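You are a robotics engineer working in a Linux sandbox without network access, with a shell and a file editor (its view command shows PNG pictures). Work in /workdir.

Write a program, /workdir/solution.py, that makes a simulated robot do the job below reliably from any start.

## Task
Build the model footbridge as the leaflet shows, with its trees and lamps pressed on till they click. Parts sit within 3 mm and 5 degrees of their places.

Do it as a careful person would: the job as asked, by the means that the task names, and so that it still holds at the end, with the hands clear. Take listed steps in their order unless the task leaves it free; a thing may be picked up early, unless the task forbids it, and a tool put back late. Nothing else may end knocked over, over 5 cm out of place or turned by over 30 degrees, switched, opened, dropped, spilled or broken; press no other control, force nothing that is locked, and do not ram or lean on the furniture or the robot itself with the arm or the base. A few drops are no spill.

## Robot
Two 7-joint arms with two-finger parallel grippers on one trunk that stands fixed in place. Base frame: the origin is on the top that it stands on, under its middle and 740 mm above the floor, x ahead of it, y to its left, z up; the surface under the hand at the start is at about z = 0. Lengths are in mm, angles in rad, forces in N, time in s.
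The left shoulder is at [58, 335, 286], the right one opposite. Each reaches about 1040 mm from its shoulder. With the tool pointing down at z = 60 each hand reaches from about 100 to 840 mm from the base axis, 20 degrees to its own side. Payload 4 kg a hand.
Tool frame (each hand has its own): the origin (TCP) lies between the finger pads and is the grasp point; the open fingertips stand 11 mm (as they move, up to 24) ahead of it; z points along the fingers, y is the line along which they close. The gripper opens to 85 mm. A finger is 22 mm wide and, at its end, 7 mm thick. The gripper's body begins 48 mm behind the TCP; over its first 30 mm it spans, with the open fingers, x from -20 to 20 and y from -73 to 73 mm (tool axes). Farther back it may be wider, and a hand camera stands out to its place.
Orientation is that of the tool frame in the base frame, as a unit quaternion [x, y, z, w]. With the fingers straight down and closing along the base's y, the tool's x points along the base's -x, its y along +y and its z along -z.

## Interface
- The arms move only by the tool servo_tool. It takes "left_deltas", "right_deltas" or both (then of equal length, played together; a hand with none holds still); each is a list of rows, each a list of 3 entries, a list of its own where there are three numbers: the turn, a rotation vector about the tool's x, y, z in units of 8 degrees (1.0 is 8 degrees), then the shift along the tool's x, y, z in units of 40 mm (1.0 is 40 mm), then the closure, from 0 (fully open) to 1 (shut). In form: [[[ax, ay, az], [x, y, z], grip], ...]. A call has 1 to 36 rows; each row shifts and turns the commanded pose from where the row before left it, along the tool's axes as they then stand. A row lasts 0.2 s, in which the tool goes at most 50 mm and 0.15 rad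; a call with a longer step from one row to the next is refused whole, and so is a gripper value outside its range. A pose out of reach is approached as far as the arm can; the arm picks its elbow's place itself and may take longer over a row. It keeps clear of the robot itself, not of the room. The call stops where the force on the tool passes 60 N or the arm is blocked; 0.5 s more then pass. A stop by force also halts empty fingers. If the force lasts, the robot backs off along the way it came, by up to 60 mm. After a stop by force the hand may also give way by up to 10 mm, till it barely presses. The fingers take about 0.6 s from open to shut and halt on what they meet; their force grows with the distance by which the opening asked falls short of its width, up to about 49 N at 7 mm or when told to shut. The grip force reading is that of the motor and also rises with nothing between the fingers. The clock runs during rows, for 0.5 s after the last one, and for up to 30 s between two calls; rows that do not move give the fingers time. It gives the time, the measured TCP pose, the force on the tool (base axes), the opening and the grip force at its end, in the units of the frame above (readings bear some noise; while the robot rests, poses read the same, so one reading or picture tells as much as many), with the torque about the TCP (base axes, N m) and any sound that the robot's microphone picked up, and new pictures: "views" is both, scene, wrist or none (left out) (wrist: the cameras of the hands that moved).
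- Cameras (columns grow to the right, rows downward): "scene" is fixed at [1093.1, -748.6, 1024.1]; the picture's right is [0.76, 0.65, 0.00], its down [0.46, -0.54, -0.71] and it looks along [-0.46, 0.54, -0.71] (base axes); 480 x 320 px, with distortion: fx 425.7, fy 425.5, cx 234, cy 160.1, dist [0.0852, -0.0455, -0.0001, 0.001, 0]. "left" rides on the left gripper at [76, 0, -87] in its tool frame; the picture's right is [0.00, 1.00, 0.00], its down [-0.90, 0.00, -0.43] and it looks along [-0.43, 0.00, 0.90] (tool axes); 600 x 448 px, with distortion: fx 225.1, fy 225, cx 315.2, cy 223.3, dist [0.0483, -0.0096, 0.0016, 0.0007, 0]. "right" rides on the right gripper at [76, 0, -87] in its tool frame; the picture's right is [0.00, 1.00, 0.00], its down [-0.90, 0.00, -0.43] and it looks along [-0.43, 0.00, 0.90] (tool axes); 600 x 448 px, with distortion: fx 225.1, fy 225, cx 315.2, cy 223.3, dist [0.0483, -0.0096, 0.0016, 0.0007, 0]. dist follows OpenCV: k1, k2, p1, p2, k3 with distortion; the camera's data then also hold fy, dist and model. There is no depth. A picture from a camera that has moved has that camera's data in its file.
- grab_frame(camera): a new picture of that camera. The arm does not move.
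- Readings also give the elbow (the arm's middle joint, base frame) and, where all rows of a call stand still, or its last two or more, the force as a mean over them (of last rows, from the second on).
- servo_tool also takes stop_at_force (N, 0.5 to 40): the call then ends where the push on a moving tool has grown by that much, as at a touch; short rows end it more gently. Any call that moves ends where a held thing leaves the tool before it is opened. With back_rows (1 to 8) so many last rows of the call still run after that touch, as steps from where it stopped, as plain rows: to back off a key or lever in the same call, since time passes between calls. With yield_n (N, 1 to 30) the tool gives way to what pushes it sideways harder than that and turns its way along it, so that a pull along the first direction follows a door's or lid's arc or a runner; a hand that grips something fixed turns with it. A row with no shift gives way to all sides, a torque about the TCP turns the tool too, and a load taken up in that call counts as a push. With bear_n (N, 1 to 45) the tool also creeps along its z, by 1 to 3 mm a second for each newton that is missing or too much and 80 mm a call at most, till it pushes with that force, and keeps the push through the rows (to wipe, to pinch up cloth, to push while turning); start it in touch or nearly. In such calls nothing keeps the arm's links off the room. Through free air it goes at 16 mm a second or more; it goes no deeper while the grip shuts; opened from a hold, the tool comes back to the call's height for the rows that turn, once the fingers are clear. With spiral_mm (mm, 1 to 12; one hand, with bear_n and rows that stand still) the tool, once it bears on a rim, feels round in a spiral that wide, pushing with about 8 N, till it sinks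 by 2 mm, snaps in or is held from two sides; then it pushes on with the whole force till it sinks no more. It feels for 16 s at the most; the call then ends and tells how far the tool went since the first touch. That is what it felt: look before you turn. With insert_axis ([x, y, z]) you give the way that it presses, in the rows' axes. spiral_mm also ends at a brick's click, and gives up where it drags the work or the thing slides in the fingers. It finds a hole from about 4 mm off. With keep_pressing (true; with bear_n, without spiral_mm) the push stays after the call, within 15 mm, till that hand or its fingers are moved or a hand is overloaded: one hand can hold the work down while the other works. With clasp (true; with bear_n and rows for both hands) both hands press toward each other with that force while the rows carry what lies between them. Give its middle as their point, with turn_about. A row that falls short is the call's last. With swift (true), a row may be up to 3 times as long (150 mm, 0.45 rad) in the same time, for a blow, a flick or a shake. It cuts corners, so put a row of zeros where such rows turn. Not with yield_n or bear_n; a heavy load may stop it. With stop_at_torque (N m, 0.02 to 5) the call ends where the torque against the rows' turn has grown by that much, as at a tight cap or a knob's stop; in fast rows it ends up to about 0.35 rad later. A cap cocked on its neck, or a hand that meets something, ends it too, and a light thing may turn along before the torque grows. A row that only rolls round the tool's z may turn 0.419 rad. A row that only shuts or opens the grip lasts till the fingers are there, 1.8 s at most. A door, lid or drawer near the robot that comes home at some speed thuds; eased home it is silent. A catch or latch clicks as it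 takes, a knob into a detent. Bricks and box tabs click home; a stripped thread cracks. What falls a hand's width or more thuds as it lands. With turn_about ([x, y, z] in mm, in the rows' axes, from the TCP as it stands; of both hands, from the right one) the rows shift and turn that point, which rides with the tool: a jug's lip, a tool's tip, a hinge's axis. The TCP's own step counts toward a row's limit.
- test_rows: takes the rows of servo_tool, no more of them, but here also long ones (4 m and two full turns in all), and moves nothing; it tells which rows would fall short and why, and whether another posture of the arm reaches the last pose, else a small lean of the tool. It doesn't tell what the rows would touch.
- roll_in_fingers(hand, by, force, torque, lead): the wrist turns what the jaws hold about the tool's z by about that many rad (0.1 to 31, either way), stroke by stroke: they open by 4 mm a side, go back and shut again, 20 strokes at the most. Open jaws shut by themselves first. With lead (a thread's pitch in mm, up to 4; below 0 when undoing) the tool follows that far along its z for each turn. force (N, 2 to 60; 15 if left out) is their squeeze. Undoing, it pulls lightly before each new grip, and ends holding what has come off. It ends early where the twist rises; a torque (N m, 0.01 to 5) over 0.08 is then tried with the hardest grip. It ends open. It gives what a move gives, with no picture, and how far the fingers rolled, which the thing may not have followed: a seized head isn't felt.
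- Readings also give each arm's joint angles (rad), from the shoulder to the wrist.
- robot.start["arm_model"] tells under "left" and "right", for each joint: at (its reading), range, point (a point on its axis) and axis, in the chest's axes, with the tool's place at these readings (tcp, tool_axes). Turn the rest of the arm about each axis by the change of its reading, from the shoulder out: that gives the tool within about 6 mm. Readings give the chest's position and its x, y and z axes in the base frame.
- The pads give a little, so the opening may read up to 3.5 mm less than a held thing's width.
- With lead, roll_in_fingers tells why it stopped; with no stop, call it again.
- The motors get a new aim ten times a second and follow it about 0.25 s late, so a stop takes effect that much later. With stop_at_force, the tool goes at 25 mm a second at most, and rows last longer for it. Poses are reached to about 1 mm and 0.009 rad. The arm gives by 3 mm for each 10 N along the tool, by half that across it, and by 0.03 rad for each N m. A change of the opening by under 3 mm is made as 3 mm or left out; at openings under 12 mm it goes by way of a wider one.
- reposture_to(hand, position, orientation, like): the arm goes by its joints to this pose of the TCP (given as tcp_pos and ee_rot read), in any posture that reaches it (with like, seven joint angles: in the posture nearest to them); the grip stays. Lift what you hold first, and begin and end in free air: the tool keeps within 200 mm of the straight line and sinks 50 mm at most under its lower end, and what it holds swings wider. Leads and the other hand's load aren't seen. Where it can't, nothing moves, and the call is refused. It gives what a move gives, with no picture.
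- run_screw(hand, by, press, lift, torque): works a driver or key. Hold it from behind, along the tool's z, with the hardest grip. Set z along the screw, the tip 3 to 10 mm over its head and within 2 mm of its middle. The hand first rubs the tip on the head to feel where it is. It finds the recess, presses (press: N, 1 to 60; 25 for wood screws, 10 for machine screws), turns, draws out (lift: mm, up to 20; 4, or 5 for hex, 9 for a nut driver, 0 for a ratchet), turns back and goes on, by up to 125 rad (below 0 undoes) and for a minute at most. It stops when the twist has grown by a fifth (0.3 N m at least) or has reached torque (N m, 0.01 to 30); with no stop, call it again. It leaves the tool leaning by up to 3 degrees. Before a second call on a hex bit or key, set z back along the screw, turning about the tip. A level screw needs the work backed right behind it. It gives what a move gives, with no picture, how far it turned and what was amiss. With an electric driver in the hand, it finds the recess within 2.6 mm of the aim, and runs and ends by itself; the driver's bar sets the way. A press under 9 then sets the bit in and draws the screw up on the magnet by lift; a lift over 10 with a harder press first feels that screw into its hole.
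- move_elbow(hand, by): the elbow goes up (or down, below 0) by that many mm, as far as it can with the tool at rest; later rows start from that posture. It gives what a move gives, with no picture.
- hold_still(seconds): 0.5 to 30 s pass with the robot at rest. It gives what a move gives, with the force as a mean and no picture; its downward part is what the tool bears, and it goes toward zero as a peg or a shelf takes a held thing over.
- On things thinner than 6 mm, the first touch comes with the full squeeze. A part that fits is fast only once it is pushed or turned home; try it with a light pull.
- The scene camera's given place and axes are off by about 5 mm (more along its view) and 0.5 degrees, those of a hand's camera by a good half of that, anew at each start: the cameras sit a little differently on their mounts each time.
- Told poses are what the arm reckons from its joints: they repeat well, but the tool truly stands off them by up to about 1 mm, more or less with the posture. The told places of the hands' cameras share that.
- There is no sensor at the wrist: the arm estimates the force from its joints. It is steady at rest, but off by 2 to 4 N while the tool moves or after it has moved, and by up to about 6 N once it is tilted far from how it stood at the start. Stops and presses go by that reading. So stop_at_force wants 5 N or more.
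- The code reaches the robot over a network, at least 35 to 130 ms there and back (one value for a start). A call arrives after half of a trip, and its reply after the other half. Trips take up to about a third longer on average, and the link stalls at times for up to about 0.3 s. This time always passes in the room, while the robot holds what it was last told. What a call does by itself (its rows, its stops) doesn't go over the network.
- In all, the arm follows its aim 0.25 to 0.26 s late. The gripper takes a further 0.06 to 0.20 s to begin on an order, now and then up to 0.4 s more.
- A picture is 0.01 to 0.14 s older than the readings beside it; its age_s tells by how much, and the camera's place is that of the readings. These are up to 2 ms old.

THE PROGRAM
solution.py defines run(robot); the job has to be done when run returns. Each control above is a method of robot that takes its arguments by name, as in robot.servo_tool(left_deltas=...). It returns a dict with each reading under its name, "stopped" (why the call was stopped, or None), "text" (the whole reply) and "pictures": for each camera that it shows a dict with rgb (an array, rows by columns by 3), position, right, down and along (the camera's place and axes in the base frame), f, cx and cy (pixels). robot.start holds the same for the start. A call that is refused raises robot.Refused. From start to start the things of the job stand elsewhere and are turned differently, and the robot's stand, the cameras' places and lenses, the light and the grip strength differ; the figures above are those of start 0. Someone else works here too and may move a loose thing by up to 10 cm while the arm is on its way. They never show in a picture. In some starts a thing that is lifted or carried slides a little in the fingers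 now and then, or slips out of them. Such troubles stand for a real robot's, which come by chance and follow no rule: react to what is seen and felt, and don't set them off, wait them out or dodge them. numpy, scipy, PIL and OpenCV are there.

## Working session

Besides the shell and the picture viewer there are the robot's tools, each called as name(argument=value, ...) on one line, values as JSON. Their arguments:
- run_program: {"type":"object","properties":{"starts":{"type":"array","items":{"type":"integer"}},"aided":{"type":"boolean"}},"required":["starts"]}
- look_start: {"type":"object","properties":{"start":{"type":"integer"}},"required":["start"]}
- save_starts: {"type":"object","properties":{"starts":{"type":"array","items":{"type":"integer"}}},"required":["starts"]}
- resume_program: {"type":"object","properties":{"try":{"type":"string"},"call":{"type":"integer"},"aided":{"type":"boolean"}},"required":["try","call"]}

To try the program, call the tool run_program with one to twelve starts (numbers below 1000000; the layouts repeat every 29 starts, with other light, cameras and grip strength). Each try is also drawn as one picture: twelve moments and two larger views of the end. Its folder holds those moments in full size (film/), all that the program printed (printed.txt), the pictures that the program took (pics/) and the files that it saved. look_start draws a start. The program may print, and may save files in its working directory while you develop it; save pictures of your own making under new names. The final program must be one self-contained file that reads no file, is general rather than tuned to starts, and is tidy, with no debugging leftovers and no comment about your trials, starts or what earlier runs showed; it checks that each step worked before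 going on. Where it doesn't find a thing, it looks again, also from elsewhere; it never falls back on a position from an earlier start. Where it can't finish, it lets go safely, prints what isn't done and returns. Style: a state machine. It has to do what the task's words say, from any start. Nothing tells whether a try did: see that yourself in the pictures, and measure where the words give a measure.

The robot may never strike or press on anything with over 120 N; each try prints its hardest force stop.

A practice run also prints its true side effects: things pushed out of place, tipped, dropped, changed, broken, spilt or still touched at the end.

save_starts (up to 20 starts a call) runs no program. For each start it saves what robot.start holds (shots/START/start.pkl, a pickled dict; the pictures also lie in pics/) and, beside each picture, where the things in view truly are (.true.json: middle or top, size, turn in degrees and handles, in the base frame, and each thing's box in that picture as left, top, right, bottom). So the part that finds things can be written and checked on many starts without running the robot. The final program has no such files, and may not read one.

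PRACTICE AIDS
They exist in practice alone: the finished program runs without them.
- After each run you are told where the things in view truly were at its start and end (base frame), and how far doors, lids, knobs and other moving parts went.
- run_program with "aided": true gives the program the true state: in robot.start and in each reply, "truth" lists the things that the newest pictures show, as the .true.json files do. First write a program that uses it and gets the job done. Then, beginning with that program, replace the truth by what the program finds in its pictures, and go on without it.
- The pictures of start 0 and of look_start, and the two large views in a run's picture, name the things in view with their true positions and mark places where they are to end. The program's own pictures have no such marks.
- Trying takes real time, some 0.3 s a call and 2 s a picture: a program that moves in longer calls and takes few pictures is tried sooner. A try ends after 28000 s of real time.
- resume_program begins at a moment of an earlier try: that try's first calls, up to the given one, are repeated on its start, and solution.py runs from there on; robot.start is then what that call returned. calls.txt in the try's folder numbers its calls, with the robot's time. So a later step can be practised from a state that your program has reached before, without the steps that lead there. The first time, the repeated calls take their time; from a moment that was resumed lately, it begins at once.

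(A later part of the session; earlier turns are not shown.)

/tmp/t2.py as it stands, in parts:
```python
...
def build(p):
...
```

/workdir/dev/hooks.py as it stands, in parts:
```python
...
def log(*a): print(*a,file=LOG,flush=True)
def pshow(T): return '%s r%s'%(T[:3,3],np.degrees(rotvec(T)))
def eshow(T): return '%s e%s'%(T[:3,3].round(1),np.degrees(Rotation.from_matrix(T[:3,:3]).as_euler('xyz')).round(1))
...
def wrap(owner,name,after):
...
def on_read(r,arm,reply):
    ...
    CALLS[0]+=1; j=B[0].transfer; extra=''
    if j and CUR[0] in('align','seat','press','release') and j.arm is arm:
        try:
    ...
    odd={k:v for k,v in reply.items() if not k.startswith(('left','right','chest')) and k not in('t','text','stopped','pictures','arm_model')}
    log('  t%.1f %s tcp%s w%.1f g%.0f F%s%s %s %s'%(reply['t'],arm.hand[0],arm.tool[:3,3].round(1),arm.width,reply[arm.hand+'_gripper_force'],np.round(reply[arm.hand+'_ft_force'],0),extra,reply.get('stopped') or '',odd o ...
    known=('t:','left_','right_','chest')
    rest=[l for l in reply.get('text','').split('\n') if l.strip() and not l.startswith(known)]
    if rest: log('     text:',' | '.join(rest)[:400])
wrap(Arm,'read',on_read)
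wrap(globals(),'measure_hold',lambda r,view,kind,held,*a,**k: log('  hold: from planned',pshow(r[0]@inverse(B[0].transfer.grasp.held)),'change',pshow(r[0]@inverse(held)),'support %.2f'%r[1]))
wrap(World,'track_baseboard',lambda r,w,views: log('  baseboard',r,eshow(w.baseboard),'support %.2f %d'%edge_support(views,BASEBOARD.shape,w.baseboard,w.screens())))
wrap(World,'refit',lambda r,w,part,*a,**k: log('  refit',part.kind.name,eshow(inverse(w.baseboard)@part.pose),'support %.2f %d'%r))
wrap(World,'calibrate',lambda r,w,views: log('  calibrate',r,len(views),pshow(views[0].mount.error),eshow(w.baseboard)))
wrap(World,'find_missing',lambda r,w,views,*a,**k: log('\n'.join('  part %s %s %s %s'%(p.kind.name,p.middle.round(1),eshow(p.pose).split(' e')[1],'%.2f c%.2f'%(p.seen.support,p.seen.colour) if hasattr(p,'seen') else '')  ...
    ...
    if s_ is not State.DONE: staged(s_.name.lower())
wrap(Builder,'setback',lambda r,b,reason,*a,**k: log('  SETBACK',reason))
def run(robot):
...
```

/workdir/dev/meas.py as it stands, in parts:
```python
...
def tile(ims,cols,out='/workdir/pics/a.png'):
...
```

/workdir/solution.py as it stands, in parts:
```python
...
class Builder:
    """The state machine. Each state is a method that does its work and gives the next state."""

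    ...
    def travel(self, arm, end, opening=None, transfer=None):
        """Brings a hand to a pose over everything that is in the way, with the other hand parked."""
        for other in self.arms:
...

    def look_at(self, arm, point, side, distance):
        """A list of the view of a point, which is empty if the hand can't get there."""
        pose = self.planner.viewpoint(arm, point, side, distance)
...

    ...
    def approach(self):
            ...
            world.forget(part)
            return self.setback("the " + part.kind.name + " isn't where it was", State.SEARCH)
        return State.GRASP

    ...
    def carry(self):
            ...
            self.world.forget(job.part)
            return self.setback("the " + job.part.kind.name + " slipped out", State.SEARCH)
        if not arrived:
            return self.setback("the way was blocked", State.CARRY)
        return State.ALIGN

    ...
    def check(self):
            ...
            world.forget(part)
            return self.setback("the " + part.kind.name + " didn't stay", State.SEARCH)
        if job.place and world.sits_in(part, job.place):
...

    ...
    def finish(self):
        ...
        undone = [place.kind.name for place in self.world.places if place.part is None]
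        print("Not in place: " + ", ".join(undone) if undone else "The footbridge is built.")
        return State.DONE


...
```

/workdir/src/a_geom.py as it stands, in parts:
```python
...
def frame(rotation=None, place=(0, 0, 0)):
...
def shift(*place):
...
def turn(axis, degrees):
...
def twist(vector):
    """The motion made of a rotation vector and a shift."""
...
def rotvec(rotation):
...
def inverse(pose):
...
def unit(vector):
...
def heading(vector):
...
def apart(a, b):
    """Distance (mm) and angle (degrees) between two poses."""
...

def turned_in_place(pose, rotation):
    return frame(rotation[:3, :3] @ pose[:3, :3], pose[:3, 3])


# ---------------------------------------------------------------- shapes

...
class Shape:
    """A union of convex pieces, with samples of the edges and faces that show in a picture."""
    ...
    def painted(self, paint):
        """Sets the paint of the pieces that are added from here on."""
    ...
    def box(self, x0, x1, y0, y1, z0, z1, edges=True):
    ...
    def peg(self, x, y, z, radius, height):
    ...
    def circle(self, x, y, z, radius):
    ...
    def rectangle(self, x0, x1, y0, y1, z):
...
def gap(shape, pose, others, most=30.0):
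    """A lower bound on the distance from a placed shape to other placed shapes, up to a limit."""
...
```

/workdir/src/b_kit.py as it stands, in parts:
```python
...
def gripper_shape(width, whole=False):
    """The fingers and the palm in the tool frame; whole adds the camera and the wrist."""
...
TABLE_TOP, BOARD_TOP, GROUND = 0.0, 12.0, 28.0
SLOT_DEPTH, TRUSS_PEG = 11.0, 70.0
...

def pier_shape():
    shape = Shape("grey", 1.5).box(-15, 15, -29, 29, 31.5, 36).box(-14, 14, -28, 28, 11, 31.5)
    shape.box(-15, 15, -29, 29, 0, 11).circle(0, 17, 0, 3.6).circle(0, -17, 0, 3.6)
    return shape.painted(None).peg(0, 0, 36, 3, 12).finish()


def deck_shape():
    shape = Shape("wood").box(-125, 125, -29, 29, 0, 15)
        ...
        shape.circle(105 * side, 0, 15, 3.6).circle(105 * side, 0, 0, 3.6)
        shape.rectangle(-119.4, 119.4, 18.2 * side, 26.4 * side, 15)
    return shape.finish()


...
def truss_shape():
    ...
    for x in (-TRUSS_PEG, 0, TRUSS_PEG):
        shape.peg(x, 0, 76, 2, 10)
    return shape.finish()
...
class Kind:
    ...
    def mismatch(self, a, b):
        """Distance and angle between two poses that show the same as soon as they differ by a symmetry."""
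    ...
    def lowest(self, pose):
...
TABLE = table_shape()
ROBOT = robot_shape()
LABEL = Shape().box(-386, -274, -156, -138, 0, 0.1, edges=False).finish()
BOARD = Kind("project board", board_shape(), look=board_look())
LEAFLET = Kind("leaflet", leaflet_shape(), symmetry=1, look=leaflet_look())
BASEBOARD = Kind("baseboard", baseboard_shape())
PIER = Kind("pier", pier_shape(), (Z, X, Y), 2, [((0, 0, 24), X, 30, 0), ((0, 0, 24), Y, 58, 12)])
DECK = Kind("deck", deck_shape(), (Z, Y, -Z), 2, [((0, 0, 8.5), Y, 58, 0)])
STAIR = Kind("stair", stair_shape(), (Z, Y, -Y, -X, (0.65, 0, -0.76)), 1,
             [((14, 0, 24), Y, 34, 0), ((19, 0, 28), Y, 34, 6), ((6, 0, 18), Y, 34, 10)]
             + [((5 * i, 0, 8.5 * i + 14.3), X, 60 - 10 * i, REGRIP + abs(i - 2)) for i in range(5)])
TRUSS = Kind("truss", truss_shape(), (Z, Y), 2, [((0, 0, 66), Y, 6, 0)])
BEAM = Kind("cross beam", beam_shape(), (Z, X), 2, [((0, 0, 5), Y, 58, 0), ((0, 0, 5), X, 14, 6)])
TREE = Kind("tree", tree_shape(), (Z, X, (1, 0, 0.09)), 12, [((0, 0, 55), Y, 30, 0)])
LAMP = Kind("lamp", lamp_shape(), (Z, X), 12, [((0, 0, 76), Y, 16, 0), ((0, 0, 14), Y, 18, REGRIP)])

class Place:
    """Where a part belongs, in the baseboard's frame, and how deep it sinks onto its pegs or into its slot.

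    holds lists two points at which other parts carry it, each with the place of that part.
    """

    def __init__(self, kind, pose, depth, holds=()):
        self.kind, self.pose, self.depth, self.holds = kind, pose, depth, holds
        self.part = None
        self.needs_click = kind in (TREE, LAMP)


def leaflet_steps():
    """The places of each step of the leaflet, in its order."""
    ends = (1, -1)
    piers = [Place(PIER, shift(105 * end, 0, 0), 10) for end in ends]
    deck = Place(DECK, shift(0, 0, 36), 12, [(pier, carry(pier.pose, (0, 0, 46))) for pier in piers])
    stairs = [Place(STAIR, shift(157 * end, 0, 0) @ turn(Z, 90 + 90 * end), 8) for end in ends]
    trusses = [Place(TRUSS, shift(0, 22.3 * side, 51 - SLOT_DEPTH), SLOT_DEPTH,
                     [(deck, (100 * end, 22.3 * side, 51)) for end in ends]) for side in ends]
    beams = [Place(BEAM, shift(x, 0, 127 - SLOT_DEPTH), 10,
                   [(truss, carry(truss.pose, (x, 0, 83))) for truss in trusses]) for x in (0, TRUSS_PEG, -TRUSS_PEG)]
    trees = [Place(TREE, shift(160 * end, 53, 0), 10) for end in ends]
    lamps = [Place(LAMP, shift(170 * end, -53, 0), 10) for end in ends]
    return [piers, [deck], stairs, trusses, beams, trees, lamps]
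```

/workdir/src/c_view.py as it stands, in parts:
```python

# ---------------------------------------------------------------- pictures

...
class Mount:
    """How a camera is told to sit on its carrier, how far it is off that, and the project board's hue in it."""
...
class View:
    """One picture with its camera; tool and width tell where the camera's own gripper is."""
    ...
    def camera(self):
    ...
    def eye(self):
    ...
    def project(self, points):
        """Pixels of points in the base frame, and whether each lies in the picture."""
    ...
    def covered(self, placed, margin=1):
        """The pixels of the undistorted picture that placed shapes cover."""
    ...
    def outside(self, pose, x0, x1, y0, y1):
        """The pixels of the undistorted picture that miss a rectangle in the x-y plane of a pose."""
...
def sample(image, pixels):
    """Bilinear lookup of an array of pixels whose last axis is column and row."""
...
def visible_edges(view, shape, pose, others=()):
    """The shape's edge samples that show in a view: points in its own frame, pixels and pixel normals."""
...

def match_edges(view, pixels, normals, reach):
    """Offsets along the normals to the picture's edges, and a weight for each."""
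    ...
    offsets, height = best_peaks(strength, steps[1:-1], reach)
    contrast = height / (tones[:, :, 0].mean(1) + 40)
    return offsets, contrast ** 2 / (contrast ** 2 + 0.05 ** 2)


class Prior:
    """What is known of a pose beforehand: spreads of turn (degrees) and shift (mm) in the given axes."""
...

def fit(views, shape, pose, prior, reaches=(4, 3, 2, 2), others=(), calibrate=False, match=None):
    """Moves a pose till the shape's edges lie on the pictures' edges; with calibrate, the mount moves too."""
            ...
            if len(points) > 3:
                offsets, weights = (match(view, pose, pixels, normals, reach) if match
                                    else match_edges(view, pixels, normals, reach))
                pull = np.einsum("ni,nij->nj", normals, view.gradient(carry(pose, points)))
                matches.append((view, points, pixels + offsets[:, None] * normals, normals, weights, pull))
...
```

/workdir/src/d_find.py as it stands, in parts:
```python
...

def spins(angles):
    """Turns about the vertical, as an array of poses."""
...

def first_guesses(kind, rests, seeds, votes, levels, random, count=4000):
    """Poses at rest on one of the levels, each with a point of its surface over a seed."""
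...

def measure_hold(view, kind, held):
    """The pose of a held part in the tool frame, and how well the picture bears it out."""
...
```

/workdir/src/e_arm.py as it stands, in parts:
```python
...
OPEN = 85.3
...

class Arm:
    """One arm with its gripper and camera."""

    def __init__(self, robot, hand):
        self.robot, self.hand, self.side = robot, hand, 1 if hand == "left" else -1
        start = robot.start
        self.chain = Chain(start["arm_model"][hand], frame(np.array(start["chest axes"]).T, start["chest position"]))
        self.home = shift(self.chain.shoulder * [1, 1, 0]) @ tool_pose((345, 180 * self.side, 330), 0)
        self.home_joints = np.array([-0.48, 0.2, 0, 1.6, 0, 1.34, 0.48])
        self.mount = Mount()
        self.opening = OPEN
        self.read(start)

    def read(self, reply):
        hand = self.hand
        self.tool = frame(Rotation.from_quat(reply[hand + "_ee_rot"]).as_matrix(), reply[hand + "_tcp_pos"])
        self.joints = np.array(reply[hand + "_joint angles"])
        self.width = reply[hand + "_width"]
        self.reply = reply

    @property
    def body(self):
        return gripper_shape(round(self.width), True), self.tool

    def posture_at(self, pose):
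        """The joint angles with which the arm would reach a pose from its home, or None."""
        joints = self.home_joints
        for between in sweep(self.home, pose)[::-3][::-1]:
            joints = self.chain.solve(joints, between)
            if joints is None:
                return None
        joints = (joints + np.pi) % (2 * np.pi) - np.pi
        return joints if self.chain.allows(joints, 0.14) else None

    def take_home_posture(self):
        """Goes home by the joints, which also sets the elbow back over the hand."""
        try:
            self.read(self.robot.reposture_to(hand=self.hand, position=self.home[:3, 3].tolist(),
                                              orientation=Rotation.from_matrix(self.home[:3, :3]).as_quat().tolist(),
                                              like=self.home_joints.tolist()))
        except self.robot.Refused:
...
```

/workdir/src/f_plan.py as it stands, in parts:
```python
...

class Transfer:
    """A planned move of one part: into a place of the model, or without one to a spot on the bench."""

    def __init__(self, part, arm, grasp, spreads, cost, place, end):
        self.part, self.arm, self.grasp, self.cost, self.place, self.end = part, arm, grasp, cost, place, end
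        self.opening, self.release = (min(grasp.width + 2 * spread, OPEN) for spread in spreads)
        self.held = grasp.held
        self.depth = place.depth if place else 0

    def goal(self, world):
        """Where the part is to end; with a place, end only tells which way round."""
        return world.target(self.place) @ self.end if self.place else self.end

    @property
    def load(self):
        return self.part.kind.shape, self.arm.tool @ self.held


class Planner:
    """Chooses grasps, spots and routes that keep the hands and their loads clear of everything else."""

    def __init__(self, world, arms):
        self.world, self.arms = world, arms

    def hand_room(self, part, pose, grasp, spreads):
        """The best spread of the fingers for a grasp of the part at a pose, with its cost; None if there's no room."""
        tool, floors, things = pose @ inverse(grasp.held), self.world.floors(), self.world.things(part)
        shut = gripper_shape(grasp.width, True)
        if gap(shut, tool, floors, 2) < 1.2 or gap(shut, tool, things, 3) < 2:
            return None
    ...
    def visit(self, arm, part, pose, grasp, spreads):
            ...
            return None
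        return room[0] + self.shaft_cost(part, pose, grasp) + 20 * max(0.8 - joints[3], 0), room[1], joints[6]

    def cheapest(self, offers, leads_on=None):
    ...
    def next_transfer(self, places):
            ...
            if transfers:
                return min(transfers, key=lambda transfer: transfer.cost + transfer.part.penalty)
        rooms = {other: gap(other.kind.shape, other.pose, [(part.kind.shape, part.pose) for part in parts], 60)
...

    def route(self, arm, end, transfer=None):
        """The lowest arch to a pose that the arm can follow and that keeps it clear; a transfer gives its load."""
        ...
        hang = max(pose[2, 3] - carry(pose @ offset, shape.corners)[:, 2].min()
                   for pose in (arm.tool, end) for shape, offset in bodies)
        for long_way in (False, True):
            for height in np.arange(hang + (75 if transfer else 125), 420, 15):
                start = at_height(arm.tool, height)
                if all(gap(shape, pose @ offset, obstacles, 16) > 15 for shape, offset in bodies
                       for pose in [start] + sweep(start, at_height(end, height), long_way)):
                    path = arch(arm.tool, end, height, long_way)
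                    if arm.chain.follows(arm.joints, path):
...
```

View /workdir/pics/a.png

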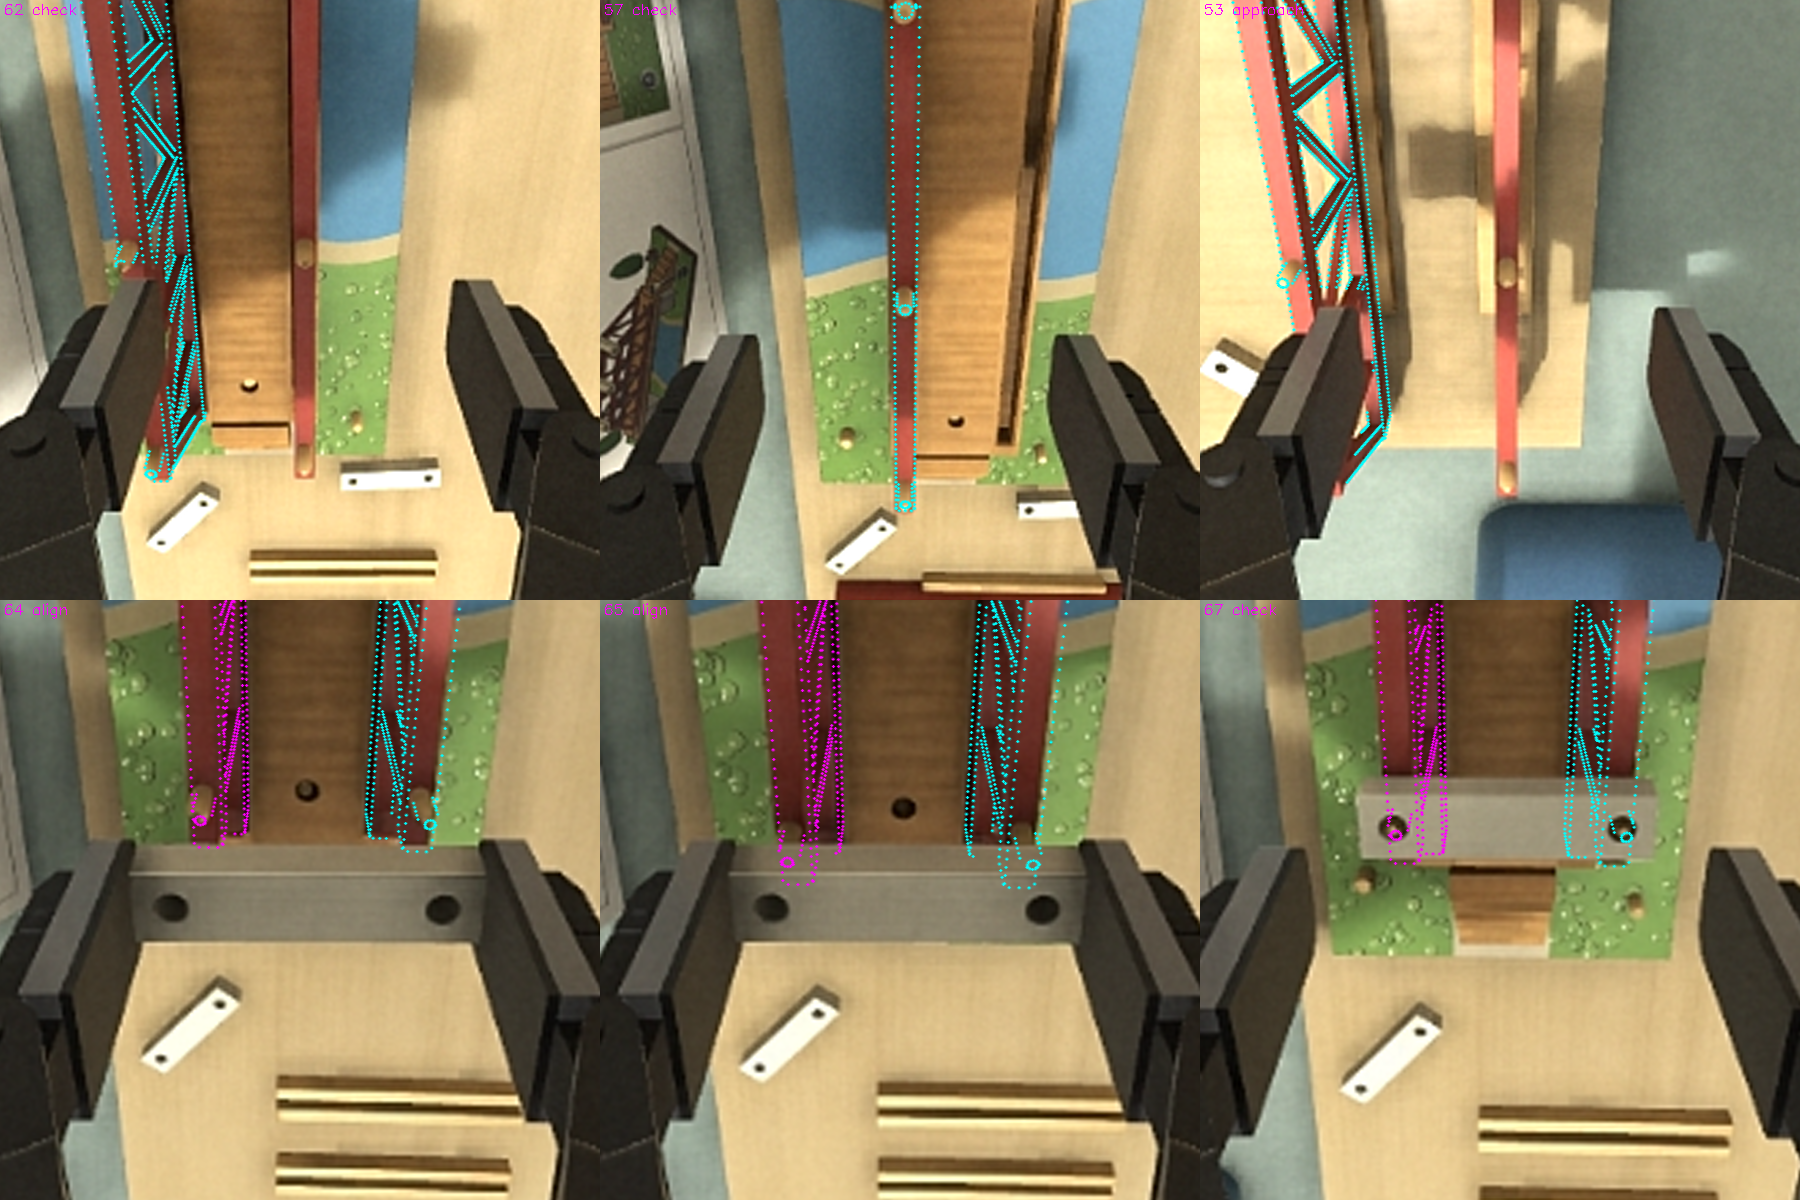

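```bash
cd /workdir && python3 - <<'E'
def sub(p,pairs):
    s=open(p).read()
    for a,b in pairs:
        if isinstance(a,tuple):
            i=s.index(a[0]); j=s.index(a[1],i) if a[1] else len(s); s=s[:i]+b+s[j:]
        else:
            assert a in s,(p,a); s=s.replace(a,b)
    open(p,'w').write(s)
open('dev/ed.py','w').write('''def sub(p,pairs):
    p='/workdir/'+p; s=open(p).read()
    for a,b in pairs:
        if isinstance(a,tuple):
            i=s.index(a[0]); j=s.index(a[1],i) if a[1] else len(s); s=s[:i]+b+s[j:]
        else:
            assert s.count(a)==1,(p,a,s.count(a)); s=s.replace(a,b)
    open(p,'w').write(s)
''')
sub('src/a_geom.py',[(('def turned_in_place','# ---------------------------------------------------------------- shapes'),'''def blend(a, b, share):
    """The pose that lies a share of the way from a to b."""
    step = inverse(a) @ b
    return a @ twist(share * np.concatenate([rotvec(step), step[:3, 3]]))


''')])
sub('src/b_kit.py',[
(('def pier_shape','def deck_shape'),'''def pier_shape():
    shape = Shape("grey", 1.5).box(-15, 15, -29, 29, 0, 36).circle(0, 17, 0, 3.6).circle(0, -17, 0, 3.6)
    return shape.painted(None).peg(0, 0, 36, 3, 12.3).finish()


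'''),
('shape.rectangle(-119.4, 119.4, 18.2 * side, 26.4 * side, 15)','shape.rectangle(-119.6, 119.6, 18.15 * side, 26.6 * side, 15)'),
('shape.peg(x, 0, 76, 2, 10)','shape.peg(x, 0, 76, 2, 9.3)'),
(('class Place:',None),'''class Place:
    """Where a part belongs, in the baseboard's frame, and how deep it sinks onto its pegs or into its slot.

    holds lists two points at which other parts carry it, each with the place of that part; play is how far it may
    stand off them, along the bridge and across it.
    """

    def __init__(self, kind, pose, depth, holds=(), play=(0.2, 0.2)):
        self.kind, self.pose, self.depth, self.holds, self.play = kind, pose, depth, holds, np.array([*play, 0])
        self.part = None
        self.needs_click = kind in (TREE, LAMP)


def leaflet_steps():
    """The places of each step of the leaflet, in its order."""
    ends = (1, -1)
    piers = [Place(PIER, shift(105 * end, 0, 0), 10) for end in ends]
    deck = Place(DECK, shift(0, 0, 36), 12, [(pier, carry(pier.pose, (0, 0, 46))) for pier in piers], (0.4, 0.4))
    stairs = [Place(STAIR, shift(157 * end, 0, 0) @ turn(Z, 90 + 90 * end), 8) for end in ends]
    trusses = [Place(TRUSS, shift(0, 22.3 * side, 51 - SLOT_DEPTH), SLOT_DEPTH,
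                     [(deck, (100 * end, 22.3 * side, 51)) for end in ends], (0.8, 0.2)) for side in ends]
    beams = [Place(BEAM, shift(x, 0, 127 - SLOT_DEPTH), 10,
                   [(truss, carry(truss.pose, (x, 0, 83))) for truss in trusses]) for x in (0, TRUSS_PEG, -TRUSS_PEG)]
    trees = [Place(TREE, shift(160 * end, 53, 0), 10) for end in ends]
    lamps = [Place(LAMP, shift(170 * end, -53, 0), 10) for end in ends]
    return [piers, [deck], stairs, trusses, beams, trees, lamps]
''')])
sub('src/c_view.py',[
('''    contrast = height / (tones[:, :, 0].mean(1) + 40)
    return offsets, contrast ** 2 / (contrast ** 2 + 0.05 ** 2)
''','''    return offsets, sharpness(height, tones[:, :, 0].mean(1))
'''),
('def match_edges(','''def sharpness(step, brightness):
    """How surely a step in tone is an edge, from 0 to 1."""
    contrast = step / (brightness + 40)
    return contrast ** 2 / (contrast ** 2 + 0.05 ** 2)


def match_edges('''),
('others=(), calibrate=False, match=None):','others=(), calibrate=False):'),
('''                offsets, weights = (match(view, pose, pixels, normals, reach) if match
                                    else match_edges(view, pixels, normals, reach))
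''','''                offsets, weights = match_edges(view, pixels, normals, reach)
''')])
sub('src/d_find.py',[
(('def spins(','def first_guesses'),'''def spins(angles, axis=Z):
    """Turns about an axis, as an array of poses."""
    poses = np.tile(np.eye(4), (len(angles), 1, 1))
    poses[:, :3, :3] = Rotation.from_rotvec(np.outer(angles, axis)).as_matrix()
    return poses


'''),
(('def measure_hold',None),'''def fit_hold(view, kind, held, screens, freedom):
    """How well a picture bears out a held part, and its pose in the tool frame; freedom scales its play in the pads."""
    pose, pads = view.tool @ held, carry(inverse(held), (0, 0, 10))
    prior = Prior(pose, np.array([0.7, 0.4 * freedom, 0.7]), np.array([0.7 * freedom, 0.8, 0.4 * freedom]), view.tool, pads)
    pose = fit([view], kind.shape, pose, prior, (4, 3, 2, 2), screens)
    support, length = edge_support([view], kind.shape, pose, screens)
    return support * min(length / kind.shape.radius, 1), inverse(view.tool) @ pose


def slid_holds(view, kind, held, screens, random, count=8000):
    """Poses to which a held part may have slid between the pads, by how well its edges then meet the picture's."""
    points, _, normals = visible_edges(view, kind.shape, view.tool @ held, screens)
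    kept = random.permutation(len(points))[:120]
    slides = spins(random.normal(0, 0.2, count) * random.random(count), Y)
    slides[:, :3, 3] = random.normal(0, 5, (count, 3)) * [1, 0, 1]
    poses = view.tool @ slides @ held
    placed = np.einsum("nij,kj->nki", poses[:, :3, :3], points[kept]) + poses[:, None, :3, 3]
    pixels = view.project(placed.reshape(-1, 3))[0].reshape(count, len(kept), 2)
    inner, outer = (sample(view.tone, pixels + side * normals[kept]) for side in (-1.3, 1.3))
    scores = sharpness(np.linalg.norm(outer - inner, axis=2) / 3, (inner + outer)[..., 0] / 2).sum(1)
    return slides[np.argsort(-scores)[:12]] @ held


def measure_hold(view, kind, held, screens, random):
    """How well a picture bears out a held part, its pose in the tool frame, and whether it has slid."""
    support, firm = fit_hold(view, kind, held, screens, 1)
    best, slid = max((fit_hold(view, kind, guess, screens, 8) for guess in slid_holds(view, kind, held, screens, random)),
                     key=lambda trial: trial[0])
    distance, angle = kind.mismatch(slid, firm)
    return (best, slid, True) if best > support + 0.06 and (distance > 1.5 or angle > 2) else (support, firm, False)


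class Part:
    """A part that has been seen. Once it is built in, it has a place and its pose follows the baseboard."""

    def __init__(self, kind, pose):
        self.kind, self.pose, self.place = kind, pose, None

    @property
    def middle(self):
        return carry(self.pose, self.kind.shape.middle)


class World:
    """What is known of the things on the table; traces are the points at which parts were lost from sight."""

    def __init__(self):
        self.random = np.random.default_rng(0)
        self.baseboard = self.board = self.leaflet = self.extent = None
        self.steps = leaflet_steps()
        self.places = [place for step in self.steps for place in step]
        self.parts, self.traces = [], []
        self.levels = [TABLE_TOP, BOARD_TOP, BOARD_TOP, BOARD_TOP]

    def screens(self, *without):
        """The things that stand up from the table and may hide others."""
        things = [(part.kind.shape, part.pose) for part in self.parts if part not in without]
        return things + ([] if self.leaflet is None else [(LEAFLET.shape, self.leaflet)])

    def things(self, *without):
        return self.screens(*without) + [(ROBOT, np.eye(4))]

    def floors(self):
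        flat = (BOARD.shape, self.board), (BASEBOARD.shape, self.baseboard), (TABLE, np.eye(4))
        return [(shape, pose) for shape, pose in flat if pose is not None]

    def obstacles(self, *without):
        return self.things(*without) + self.floors()

    def blanks(self, views):
        """For each view, the pixels in which no further part can be: off the table, or on known things."""
        table = self.board @ shift(0, 0, TABLE_TOP - BOARD_TOP)
        known = self.things() + [(LABEL, self.board)]
        return [view.outside(table, *self.extent) | view.covered(known, 2) for view in views]

    def loose(self, kind=None):
        return [part for part in self.parts if part.place is None and kind in (None, part.kind)]

    def built(self):
        return [place.part for place in self.places if place.part]

    def missing(self, kind):
        return sum(place.kind is kind for place in self.places) - sum(part.kind is kind for part in self.parts)

    def open_places(self):
        """The empty places of the leaflet's first step that isn't finished."""
        return next(filter(None, ([place for place in step if place.part is None] for step in self.steps)), [])

    def borne_by(self, place):
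        return [other for other in self.places if place in dict(other.holds)]

    def target(self, place):
        """The pose that a part takes in a place, given where the parts that carry it truly stand."""
        if not place.holds:
            return self.baseboard @ place.pose
        planned = np.array([point for _, point in place.holds]) * [1, 1, 0]
        actual = np.array([carry(inverse(self.baseboard) @ holder.part.pose @ inverse(holder.pose), point)
                           for holder, point in place.holds]) * [1, 1, 0]
        actual -= np.clip(actual - planned, -place.play, place.play)
        spin = turn(Z, heading(actual[1] - actual[0]) - heading(planned[1] - planned[0]))
        return self.baseboard @ shift(actual.mean(0)) @ spin @ shift(-planned.mean(0)) @ place.pose

    def sits_in(self, part, place):
        distance, angle = part.kind.mismatch(part.pose, self.baseboard @ place.pose)
        return distance < 2.8 and angle < 4.7

    def build_in(self, part, place):
        part.pose = min((part.pose @ twin for twin in part.kind.twins),
                        key=lambda pose: apart(pose, self.baseboard @ place.pose)[1])
        part.place, place.part = place, part

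    def take_out(self, part):
        if part.place:
            part.place.part = part.place = None

    def forget(self, part):
        self.take_out(part)
        self.parts.remove(part)
        self.traces.append(part.middle * [1, 1, 0] + BOARD_TOP * Z)

    def move_baseboard(self, pose):
        for part in self.built():
            part.pose = pose @ inverse(self.baseboard) @ part.pose
        self.baseboard = pose

    def fit_baseboard(self, views, reaches=(5, 3, 2, 2)):
        """The baseboard's pose as these views show it, or None if it isn't about where it was."""
        level = shift(*self.baseboard[:2, 3], GROUND) @ turn(Z, heading(self.baseboard[:3, 0]))
        prior, screens = Prior(level, np.array([0.3, 0.3, 1]), np.array([2, 2, 0.8])), self.screens()
        pose = fit(views, BASEBOARD.shape, self.baseboard, prior, reaches, screens)
        return pose if edge_support(views, BASEBOARD.shape, pose, screens)[0] > 0.42 else None

    def track_baseboard(self, views, reaches=(5, 3, 2, 2)):
        pose = self.fit_baseboard(views, reaches)
        if pose is not None:
            self.move_baseboard(pose)
        return pose is not None

    def refind_baseboard(self, views):
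        """Searches the views for a baseboard that has been moved."""
        before, pose = self.baseboard, find_flat(BASEBOARD, views, self.random, GROUND - 14)
        if pose is not None:
            self.move_baseboard(min((pose @ twin for twin in BASEBOARD.twins), key=lambda pose: apart(pose, before)[1]))
            if self.track_baseboard(views, (10, 6, 4, 3, 2, 2)):
                return True
        self.move_baseboard(before)
        return False

    def anchored(self, views):
        """Those views that show the baseboard, each put right for what its arm stood off the told pose."""
        fitted = [(view, pose) for view in views for pose in [self.fit_baseboard([view])] if pose is not None]
        for view, pose in fitted:
            view.told, view.tool = (self.baseboard @ inverse(pose) @ told for told in (view.told, view.tool))
        return [view for view, _ in fitted]

    def refit(self, part, views, degrees, mm):
        """Fits a part anew near its known pose; gives how well the views bear it out, or None if they hardly show it."""
        shape, screens = part.kind.shape, self.screens(part)
        reaches = (3, 2, 2) if np.max(mm) < 1 else (5, 3, 2, 2)
        prior = Prior(part.pose, np.array(degrees), np.array(mm), self.baseboard, shape.middle)
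        pose = fit(views, shape, part.pose, prior, reaches, screens)
        support, length = edge_support(views, shape, pose, screens)
        if length < 2.5 * shape.radius:
            return None
        if support > 0.35:
            part.pose = pose
        return support

    def review(self, views, *without):
        """Forgets the loose parts that these views show to be gone."""
        for part in self.loose():
            near = [view for view in views if np.linalg.norm(view.eye - part.middle) < 330]
            shape, screens = part.kind.shape, self.screens(part)
            if near and part not in without:
                pose = fit(near, shape, part.pose, Prior(part.pose, 1, 1.5, about=shape.middle), (3, 2), screens)
                support, length = edge_support(near, shape, pose, screens)
                if length > 4 * shape.radius and support < 0.25:
                    self.forget(part)

    def calibrate(self, views):
        """Finds how a hand's camera sits, and which way round the baseboard lies, from its views of the baseboard."""
        mount, trials = views[0].mount, []
        for twin in BASEBOARD.twins:
            mount.error, pose = np.eye(4), self.baseboard @ twin
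            pose = fit(views, BASEBOARD.shape, pose, level_prior(BASEBOARD, pose), (10, 6, 4, 3, 2, 2), calibrate=True)
            trials.append((edge_support(views, BASEBOARD.shape, pose)[0], pose, mount.error))
        support, self.baseboard, mount.error = max(trials, key=lambda trial: trial[0])
        return support > 0.5

    def find_bench(self, views):
        """Finds the project board, the leaflet and the table's rim."""
        board = find_flat(BOARD, views, self.random, TABLE_TOP, facing_robot(self.baseboard) @ shift(0, -70, 0))
        if board is None:
            return False
        self.board = fit(views, BOARD.shape, board, level_prior(BOARD, board), (8, 5, 3, 2))
        self.extent = table_extent(views, self.board)
        leaflet = find_flat(LEAFLET, views, self.random, TABLE_TOP, self.board @ shift(0, 190, 0) @ turn(Z, -90))
        if leaflet is not None:
            self.leaflet = fit(views, LEAFLET.shape, leaflet, level_prior(LEAFLET, leaflet), (8, 5, 3, 2))
        return leaflet is not None

    def find_missing(self, views):
        """Searches the views for every part whose place isn't known, the bigger ones first."""
        for kind in (DECK, TRUSS, PIER, STAIR, TREE, BEAM, LAMP):
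            while views and self.missing(kind):
                seen = find_part(kind, views, self.random, self.levels, self.screens(), self.obstacles(), self.blanks(views))
                if seen is None:
                    break
                self.parts.append(Part(kind, seen.pose))
                self.parts[-1].seen = seen  #DEV
''')])
sub('src/e_arm.py',[
(('class Arm:',None),'''class Arm:
    """One arm with its gripper and camera; tool is the measured pose and aim the commanded one."""

    def __init__(self, robot, hand):
        self.robot, self.hand, self.side = robot, hand, 1 if hand == "left" else -1
        start = robot.start
        self.chain = Chain(start["arm_model"][hand], frame(np.array(start["chest axes"]).T, start["chest position"]))
        self.home = shift(self.chain.shoulder * [1, 1, 0]) @ tool_pose((345, 180 * self.side, 330), 0)
        self.home_joints = np.array([-0.48, 0.2, 0, 1.6, 0, 1.34, 0.48])
        self.opening = OPEN
        self.read(start)
        self.mount = Mount(start["pictures"][hand], self.tool)

    def read(self, reply):
        hand = self.hand
        self.aim = self.tool = frame(Rotation.from_quat(reply[hand + "_ee_rot"]).as_matrix(), reply[hand + "_tcp_pos"])
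        self.joints = np.array(reply[hand + "_joint angles"])
        self.width = reply[hand + "_width"]
        self.reply = reply

    @property
    def body(self):
        return gripper_shape(round(self.width), True), self.tool

    def posture_at(self, pose):
        """The joint angles with which the arm would reach a pose from its home, or None."""
        joints = self.home_joints
        for between in sweep(self.home, pose)[::-3][::-1]:
            joints = self.chain.solve(joints, between)
            if joints is None:
                return None
        joints = (joints + np.pi) % (2 * np.pi) - np.pi
        return joints if self.chain.allows(joints, 0.14) else None

    def take_home_posture(self):
        """Goes home by the joints, which also sets the elbow back over the hand."""
        try:
            self.read(self.robot.reposture_to(hand=self.hand, position=self.home[:3, 3].tolist(),
                                              orientation=Rotation.from_matrix(self.home[:3, :3]).as_quat().tolist(),
                                              like=self.home_joints.tolist()))
        except self.robot.Refused:
            return False
        return not self.reply["stopped"]

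    def move(self, path, opening=None, rest=0, **options):
        """Runs along a path and rests there for some rows; tells whether it got through without a stop."""
        if opening is not None:
            self.opening = float(np.clip(opening, 0, OPEN))
        path = [self.aim, *path]
        path += path[-1:] * rest
        for first in range(0, len(path) - 1, 36):
            stretch = path[first:first + 37]
            steps = [inverse(a) @ b for a, b in zip(stretch, stretch[1:])]
            rows = [[(rotvec(step) / np.radians(8)).tolist(), (step[:3, 3] / 40).tolist(), 1 - self.opening / OPEN]
                    for step in steps]
            self.read(self.robot.servo_tool(**{self.hand + "_deltas": rows}, **options))
            distance, angle = apart(self.tool, stretch[-1])
            if self.reply["stopped"] or distance > 10 or angle > 3:
                return False
            if distance < 1.5 and angle < 1:
                self.aim = blend(stretch[-1], self.tool, 0.3)
        return True

    def steer(self, pose, opening=None, step=25):
        return self.move(sweep(self.aim, pose, step=step), opening, rest=2)

    def grip(self, opening):
        self.move([], opening, rest=3)

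    def feel(self, way, force, step):
        """Shifts the tool by a vector till it meets something with a force; tells whether it did."""
        start = self.aim
        if self.move(sweep(start, shift(way) @ start, step=step), stop_at_force=force):
            return False
        on_line = shift(unit(way) * ((self.tool - start)[:3, 3] @ unit(way))) @ start
        if apart(on_line, self.tool)[0] < 1.5:
            self.aim = blend(on_line, self.tool, 0.3)
        return True

    def bear(self, force, **options):
        """Presses straight down for a while."""
        self.move([], rest=10, bear_n=force, insert_axis=(-self.aim[2, :3]).tolist(), **options)

    def heard(self, sound):
        return sound in self.reply["text"]

    def view(self, picture=None):
        picture = picture or self.robot.grab_frame(camera=self.hand)["pictures"][self.hand]
        return View(picture, self.mount, self.tool, self.width)
''')])
sub('src/f_plan.py',[
(('class Transfer:','class Planner'),'''class Transfer:
    """A planned move of one part: into a place of the model, or without one to a spot on the bench."""

    def __init__(self, part, arm, grasp, spreads, cost, place, end):
        self.part, self.arm, self.grasp, self.cost, self.place, self.end = part, arm, grasp, cost, place, end
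        self.opening, self.release = (min(grasp.width + 2 * spread, OPEN) for spread in spreads)
        self.held = grasp.held
        self.tries, self.clicked = 0, False

    @property
    def depth(self):
        return self.place.depth if self.place else 0

    def goal(self, world):
        """Where the part is to end; with a place, end only tells which way round."""
        return world.target(self.place) @ self.end if self.place else self.end

    def hover(self, world, height):
        """The tool's pose that holds the part so high over the tips of its pegs."""
        return shift(0, 0, self.depth + height) @ self.goal(world) @ inverse(self.held)

    def way_left(self, world):
        """How high the held part is over its goal."""
        middle = self.part.kind.shape.middle
        return (carry(self.arm.tool @ self.held, middle) - carry(self.goal(world), middle))[2]


'''),
('''        self.world, self.arms = world, arms
''','''        self.world, self.arms = world, arms
        self.failures = []

    def shun(self, arm, tool):
        """Makes a pose that has failed dearer."""
        self.failures.append((arm, tool))
'''),
('''        return room[0] + self.shaft_cost(part, pose, grasp) + 20 * max(0.8 - joints[3], 0), room[1], joints[6]
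''','''        shunned = sum(other is arm and np.less(apart(tool, failed), (10, 12)).all() for other, failed in self.failures)
        cost = room[0] + self.shaft_cost(part, pose, grasp) + 20 * max(0.8 - joints[3], 0) + 25 * shunned
        return cost, room[1], joints[6]
'''),
('key=lambda transfer: transfer.cost + transfer.part.penalty','key=lambda transfer: transfer.cost'),
('''    def route(self''','''    def resting_spot(self, transfer):
        """A pose on a free spot at which the hand can set down the part that it holds, or None."""
        part, grasp = transfer.part, Grasp(transfer.part.kind, transfer.held, transfer.grasp.width, 0, False)
        upright = frame(transfer.goal(self.world)[:3, :3])
        upright = shift(-carry(upright, part.kind.shape.middle) * [1, 1, 0] - part.kind.lowest(upright) * Z) @ upright
        ends = (shift(point) @ turn(Z, degrees) @ upright for degrees in (0, 45, -45, 90, -90, 180)
                for _, point in self.spots(part, part.middle))
        return next((end for end in ends if gap(part.kind.shape, end, self.world.things(part), 5) > 4
                     and self.visit(transfer.arm, part, end, grasp, RELEASES)), None)

    def route(self'''),
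('for pose in (arm.tool, end) for shape','for pose in (arm.aim, end) for shape'),
('start = at_height(arm.tool, height)','start = at_height(arm.aim, height)'),
('path = arch(arm.tool, end','path = arch(arm.aim, end'),
])
E
cat > src/g_job.py <<'E'


# ---------------------------------------------------------------- the job

# Stops of a hand's tour over its half of the bench: along the baseboard, away from the robot, height, camera side.
TOUR = ((40, 10, 120, 180), (330, -10, 175, 180), (430, 50, 175, -90), (310, 50, 175, -90), (200, 50, 175, -90),
        (60, 0, 120, -90), (70, 0, 120, 0), (150, -20, 175, 0), (340, 130, 175, 0))
MOST_SETBACKS, MOST_TOURS = 14, 6


class State(Enum):
    LOCATE = auto()
    SURVEY = auto()
    CHOOSE = auto()
    APPROACH = auto()
    GRASP = auto()
    CARRY = auto()
    ALIGN = auto()
    SEAT = auto()
    PRESS = auto()
    RELEASE = auto()
    CHECK = auto()
    SET_ASIDE = auto()
    SEARCH = auto()
    RESURVEY = auto()
    INSPECT = auto()
    FINISH = auto()
    DONE = auto()


class Builder:
    """The state machine. Each state is a method that does its work and gives the next state."""

    def __init__(self, robot):
        self.robot, self.world = robot, World()
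        self.arms = [Arm(robot, hand) for hand in ("right", "left")]
        self.planner = Planner(self.world, self.arms)
        self.transfer = None
        self.setbacks = self.tours = self.inspections = 0

    def run(self):
        state = State.LOCATE
        while state is not State.DONE:
            state = getattr(self, state.name.lower())()

    # -------------------------------------------- helpers

    def setback(self, reason, state):
        """Goes on with a state after something has failed, unless too much has."""
        print("Setback:", reason)
        self.setbacks += 1
        return state if self.setbacks < MOST_SETBACKS else State.FINISH

    def lost(self, reason):
        self.world.forget(self.transfer.part)
        return self.setback(f"the {self.transfer.part.kind.name} {reason}", State.SEARCH)

    def has_slipped_out(self):
        job = self.transfer
        job.part.pose = job.arm.tool @ job.held
        if job.arm.width > max(job.grasp.width - 8, 2.5):
            return False
        job.arm.grip(job.release)
        self.world.levels = [*self.world.levels[:4], GROUND]
        return True

    def park(self, arm):
        if apart(arm.tool, arm.home)[0] > 20:
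            path = self.planner.route(arm, arm.home)
            if path:
                arm.move(path, OPEN)
            if np.abs(arm.joints - arm.home_joints).max() > 0.35:
                arm.take_home_posture()

    def travel(self, arm, end, opening=None, transfer=None):
        """Brings a hand to a pose over everything that is in the way, with the other hand parked."""
        for other in self.arms:
            if other is not arm:
                self.park(other)
        path = self.planner.route(arm, end, transfer)
        if path is None and transfer is None:
            self.park(arm)
            path = self.planner.route(arm, end)
        return bool(path) and arm.move(path, opening, rest=3)

    def withdraw(self):
        """Opens the fingers round the part, and takes the hand back the way it came."""
        job = self.transfer
        job.arm.grip(job.release)
        job.arm.steer(job.arm.aim @ shift(0, 0, -job.grasp.standoff), step=12)

    def nearest_arm(self, point):
        return min(self.arms, key=lambda arm: np.linalg.norm(arm.chain.shoulder - point))

    def look_at(self, arm, point, side, distance):
        """A list of the view of a point, which is empty if the hand can't get there."""
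        pose = self.planner.viewpoint(arm, point, side, distance)
        return [arm.view()] if pose is not None and self.travel(arm, pose, OPEN) else []

    def tour(self, arm):
        """Views of an arm's half of the bench; each further tour stops at other points."""
        bench, stray = facing_robot(self.world.baseboard), min(self.tours, 3) * np.array([25, 25, 0, 20])
        stops = TOUR + self.world.random.uniform(-1, 1, np.shape(TOUR)) * stray
        return [view for along, away, distance, side in stops
                for view in self.look_at(arm, carry(bench, (along * arm.side, -away, 0)),
                                         heading(-bench[:3, 1]) + side * arm.side, distance)]

    # -------------------------------------------- states that look

    def locate(self):
        """Finds the baseboard roughly, from where the hands stand and with the fixed camera."""
        scene = self.robot.grab_frame(camera="scene")["pictures"]["scene"]
        views = [arm.view() for arm in self.arms] + [View(scene, Mount(scene))]
        self.world.baseboard = find_flat(BASEBOARD, views, self.world.random, GROUND - 14)
        for arm in self.arms[::-1]:
            arm.take_home_posture()
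        return State.SURVEY if self.world.baseboard is not None else self.setback("no baseboard in sight", State.LOCATE)

    def survey(self):
        """Each hand tours its half of the bench; its views set its camera right and show where the things are."""
        world, views = self.world, []
        for arm in self.arms:
            seen = self.tour(arm)
            if len(seen) < 4 or not world.calibrate(seen):
                self.tours += 1
                return self.setback("the baseboard isn't where it seemed", State.LOCATE)
            views += seen
        self.tours += 1
        if not world.find_bench(views):
            return self.setback("the bench wasn't made out", State.SURVEY)
        world.find_missing(views)
        return State.CHOOSE

    def search(self):
        """Looks from all sides at the points where parts were lost."""
        world, views = self.world, []
        while world.traces:
            point = world.traces.pop()
            views += [view for side in (180, 90, 0, -90) for view in self.look_at(self.nearest_arm(point), point, side, 150)]
        world.review(views)
        world.find_missing(views)
        return State.CHOOSE

    def resurvey(self):
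        """Tours the whole bench again."""
        world = self.world
        if self.tours >= MOST_TOURS:
            return State.FINISH
        views = [view for arm in self.arms for view in self.tour(arm)]
        self.tours += 1
        if not (world.track_baseboard(views) or world.refind_baseboard(views)):
            return self.setback("the baseboard is lost", State.RESURVEY)
        world.review(views)
        world.find_missing(views)
        world.traces.clear()
        return State.CHOOSE

    def inspect(self):
        """Looks the finished model over; a part that has left its place is put back."""
        world, views = self.world, []
        self.inspections += 1
        for end in (1, -1):
            point = carry(world.baseboard, (125 * end, 0, 60))
            views += [view for side in (-90, 0, 90) for view in self.look_at(
                self.nearest_arm(point), point, heading(end * world.baseboard[:3, 0]) + side, 110)]
        if not (world.track_baseboard(views) or world.refind_baseboard(views)):
            return self.setback("the baseboard is lost", State.RESURVEY)
        views = world.anchored(views)
        for part in world.built()[::-1]:
            support = world.refit(part, views, 2, 1.5)
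            if support is None or any(place.part for place in world.borne_by(part.place)):
                continue
            if support < 0.25:
                world.forget(part)
            elif not world.sits_in(part, part.place):
                world.take_out(part)
        return State.CHOOSE if world.open_places() and self.inspections < 3 else State.FINISH

    # -------------------------------------------- states that move a part

    def choose(self):
        world, places = self.world, self.world.open_places()
        if world.traces:
            return State.SEARCH
        if not places:
            return State.INSPECT
        self.transfer = self.planner.next_transfer(places)
        if self.transfer is None:
            return self.setback(f"no {places[0].kind.name} is to be had", State.RESURVEY)
        return State.APPROACH

    def approach(self):
        """Brings the open hand before the part, and measures it from there."""
        world, job = self.world, self.transfer
        arm, part = job.arm, job.part
        tool = part.pose @ inverse(job.held)
        if not self.travel(arm, tool @ shift(0, 0, -job.grasp.standoff), max(job.opening, 60)):
            self.planner.shun(arm, tool)
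            return self.setback(f"the {part.kind.name} wasn't reached", State.CHOOSE)
        views, screens = [arm.view()], world.screens(part)
        pose = settle(part.kind, views, part.pose, [TABLE_TOP, BOARD_TOP, GROUND], screens)
        if edge_support(views, part.kind.shape, pose, screens)[0] < 0.38:
            return self.lost("isn't where it was")
        distance, angle = part.kind.mismatch(pose, part.pose)
        part.pose = pose
        world.review(views, part)
        if world.traces or distance > 5 or angle > 8:
            return self.setback("things have moved", State.CHOOSE)
        return State.GRASP

    def grasp(self):
        job = self.transfer
        arm, part = job.arm, job.part
        tool = part.pose @ inverse(job.held)
        arm.steer(tool @ shift(0, 0, -job.grasp.standoff), job.opening)
        if arm.feel((tool - arm.aim)[:3, 3], 8, 4) and apart(arm.tool, tool)[0] > 2.5:
            arm.steer(tool @ shift(0, 0, -job.grasp.standoff), step=12)
            self.planner.shun(arm, tool)
            return self.lost("was not free to be taken")
        arm.move([], job.grasp.width + 3.5, rest=1)
        arm.grip(0)
        support, job.held = fit_hold(arm.view(), part.kind, inverse(arm.tool) @ part.pose, self.world.screens(part), 1)
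        if abs(arm.width - job.grasp.width) > 4.5 or support < 0.3:
            self.withdraw()
            self.planner.shun(arm, tool)
            return self.lost("was missed")
        arm.move(sweep(arm.aim, shift(0, 0, 21) @ arm.aim, step=5))
        return self.lost("slipped out") if self.has_slipped_out() else State.CARRY

    def carry(self):
        job = self.transfer
        hover = job.hover(self.world, 14)
        arrived = self.travel(job.arm, hover, transfer=job)
        if self.has_slipped_out():
            return self.lost("slipped out")
        if not arrived:
            self.planner.shun(job.arm, job.hover(self.world, -job.depth))
            return self.setback("the way was blocked", State.SET_ASIDE)
        return State.ALIGN

    def align(self):
        """Measures the held part and its place in one picture, and brings the one over the other."""
        world, job = self.world, self.transfer
        arm, part, view = job.arm, job.part, job.arm.view()
        support, held, has_slid = measure_hold(view, part.kind, job.held, world.screens(part), world.random)
        job.held = held
        if self.has_slipped_out():
            return self.lost("slipped out")
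        if job.place and support < 0.3:
            return self.setback(f"the {part.kind.name} can't be made out in the hand", State.SET_ASIDE)
        if job.place and not world.track_baseboard([view]):
            arm.steer(shift(0, 0, 90) @ arm.aim)
            part.pose = arm.tool @ job.held
            found = world.refind_baseboard([arm.view()])
            return self.setback("the baseboard has moved", State.CARRY if found else State.SET_ASIDE)
        for holder in dict(job.place.holds if job.place else ()):
            world.refit(holder.part, [view], (0.4, 0.02, 0.2), (0.1, 0.4, 0.05))
        if has_slid:
            grasp = Grasp(part.kind, held, job.grasp.width, 0, True)
            fits = not job.place or self.planner.visit(arm, part, job.goal(world), grasp, RELEASES)
            return self.setback(f"the {part.kind.name} slid in the fingers", State.CARRY if fits else State.SET_ASIDE)
        arm.steer(job.hover(world, 3))
        return State.SEAT

    def seat(self):
        """Lowers the part till it bears; on a rim it is lifted and tried again, then with a feel for the hole."""
        world, job = self.world, self.transfer
        arm = job.arm
        arm.feel(-(job.depth + 12) * Z, 7, 1.5)
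        if self.has_slipped_out():
            return self.lost("slipped out")
        if not job.place:
            return State.RELEASE
        if job.way_left(world) > job.depth - 3.5 and job.tries > 0:
            arm.bear(10, spiral_mm=2 + job.tries)
        if job.way_left(world) < job.depth - 3.5 and job.place.needs_click:
            return State.PRESS
        if 1.8 < job.way_left(world) < job.depth - 3.5:
            arm.feel(-(job.way_left(world) + 8) * Z, 18, 1.0)
        if job.way_left(world) < 1.8:
            return State.RELEASE
        job.tries += 1
        arm.steer(shift(0, 0, job.depth + 10 - job.way_left(world)) @ arm.aim, step=5)
        return self.setback(f"the {job.part.kind.name} stood on a rim", State.ALIGN if job.tries < 3 else State.SET_ASIDE)

    def press(self):
        """Presses a tree or a lamp on, harder each time, till it clicks."""
        job = self.transfer
        job.clicked = job.arm.heard("click")
        for force in (15, 25, 40):
            if not job.clicked:
                job.arm.feel(-20 * Z, force, 1.0)
                job.clicked = job.arm.heard("click")
        if not job.clicked:
            job.arm.bear(45)
            job.clicked = job.arm.heard("click")
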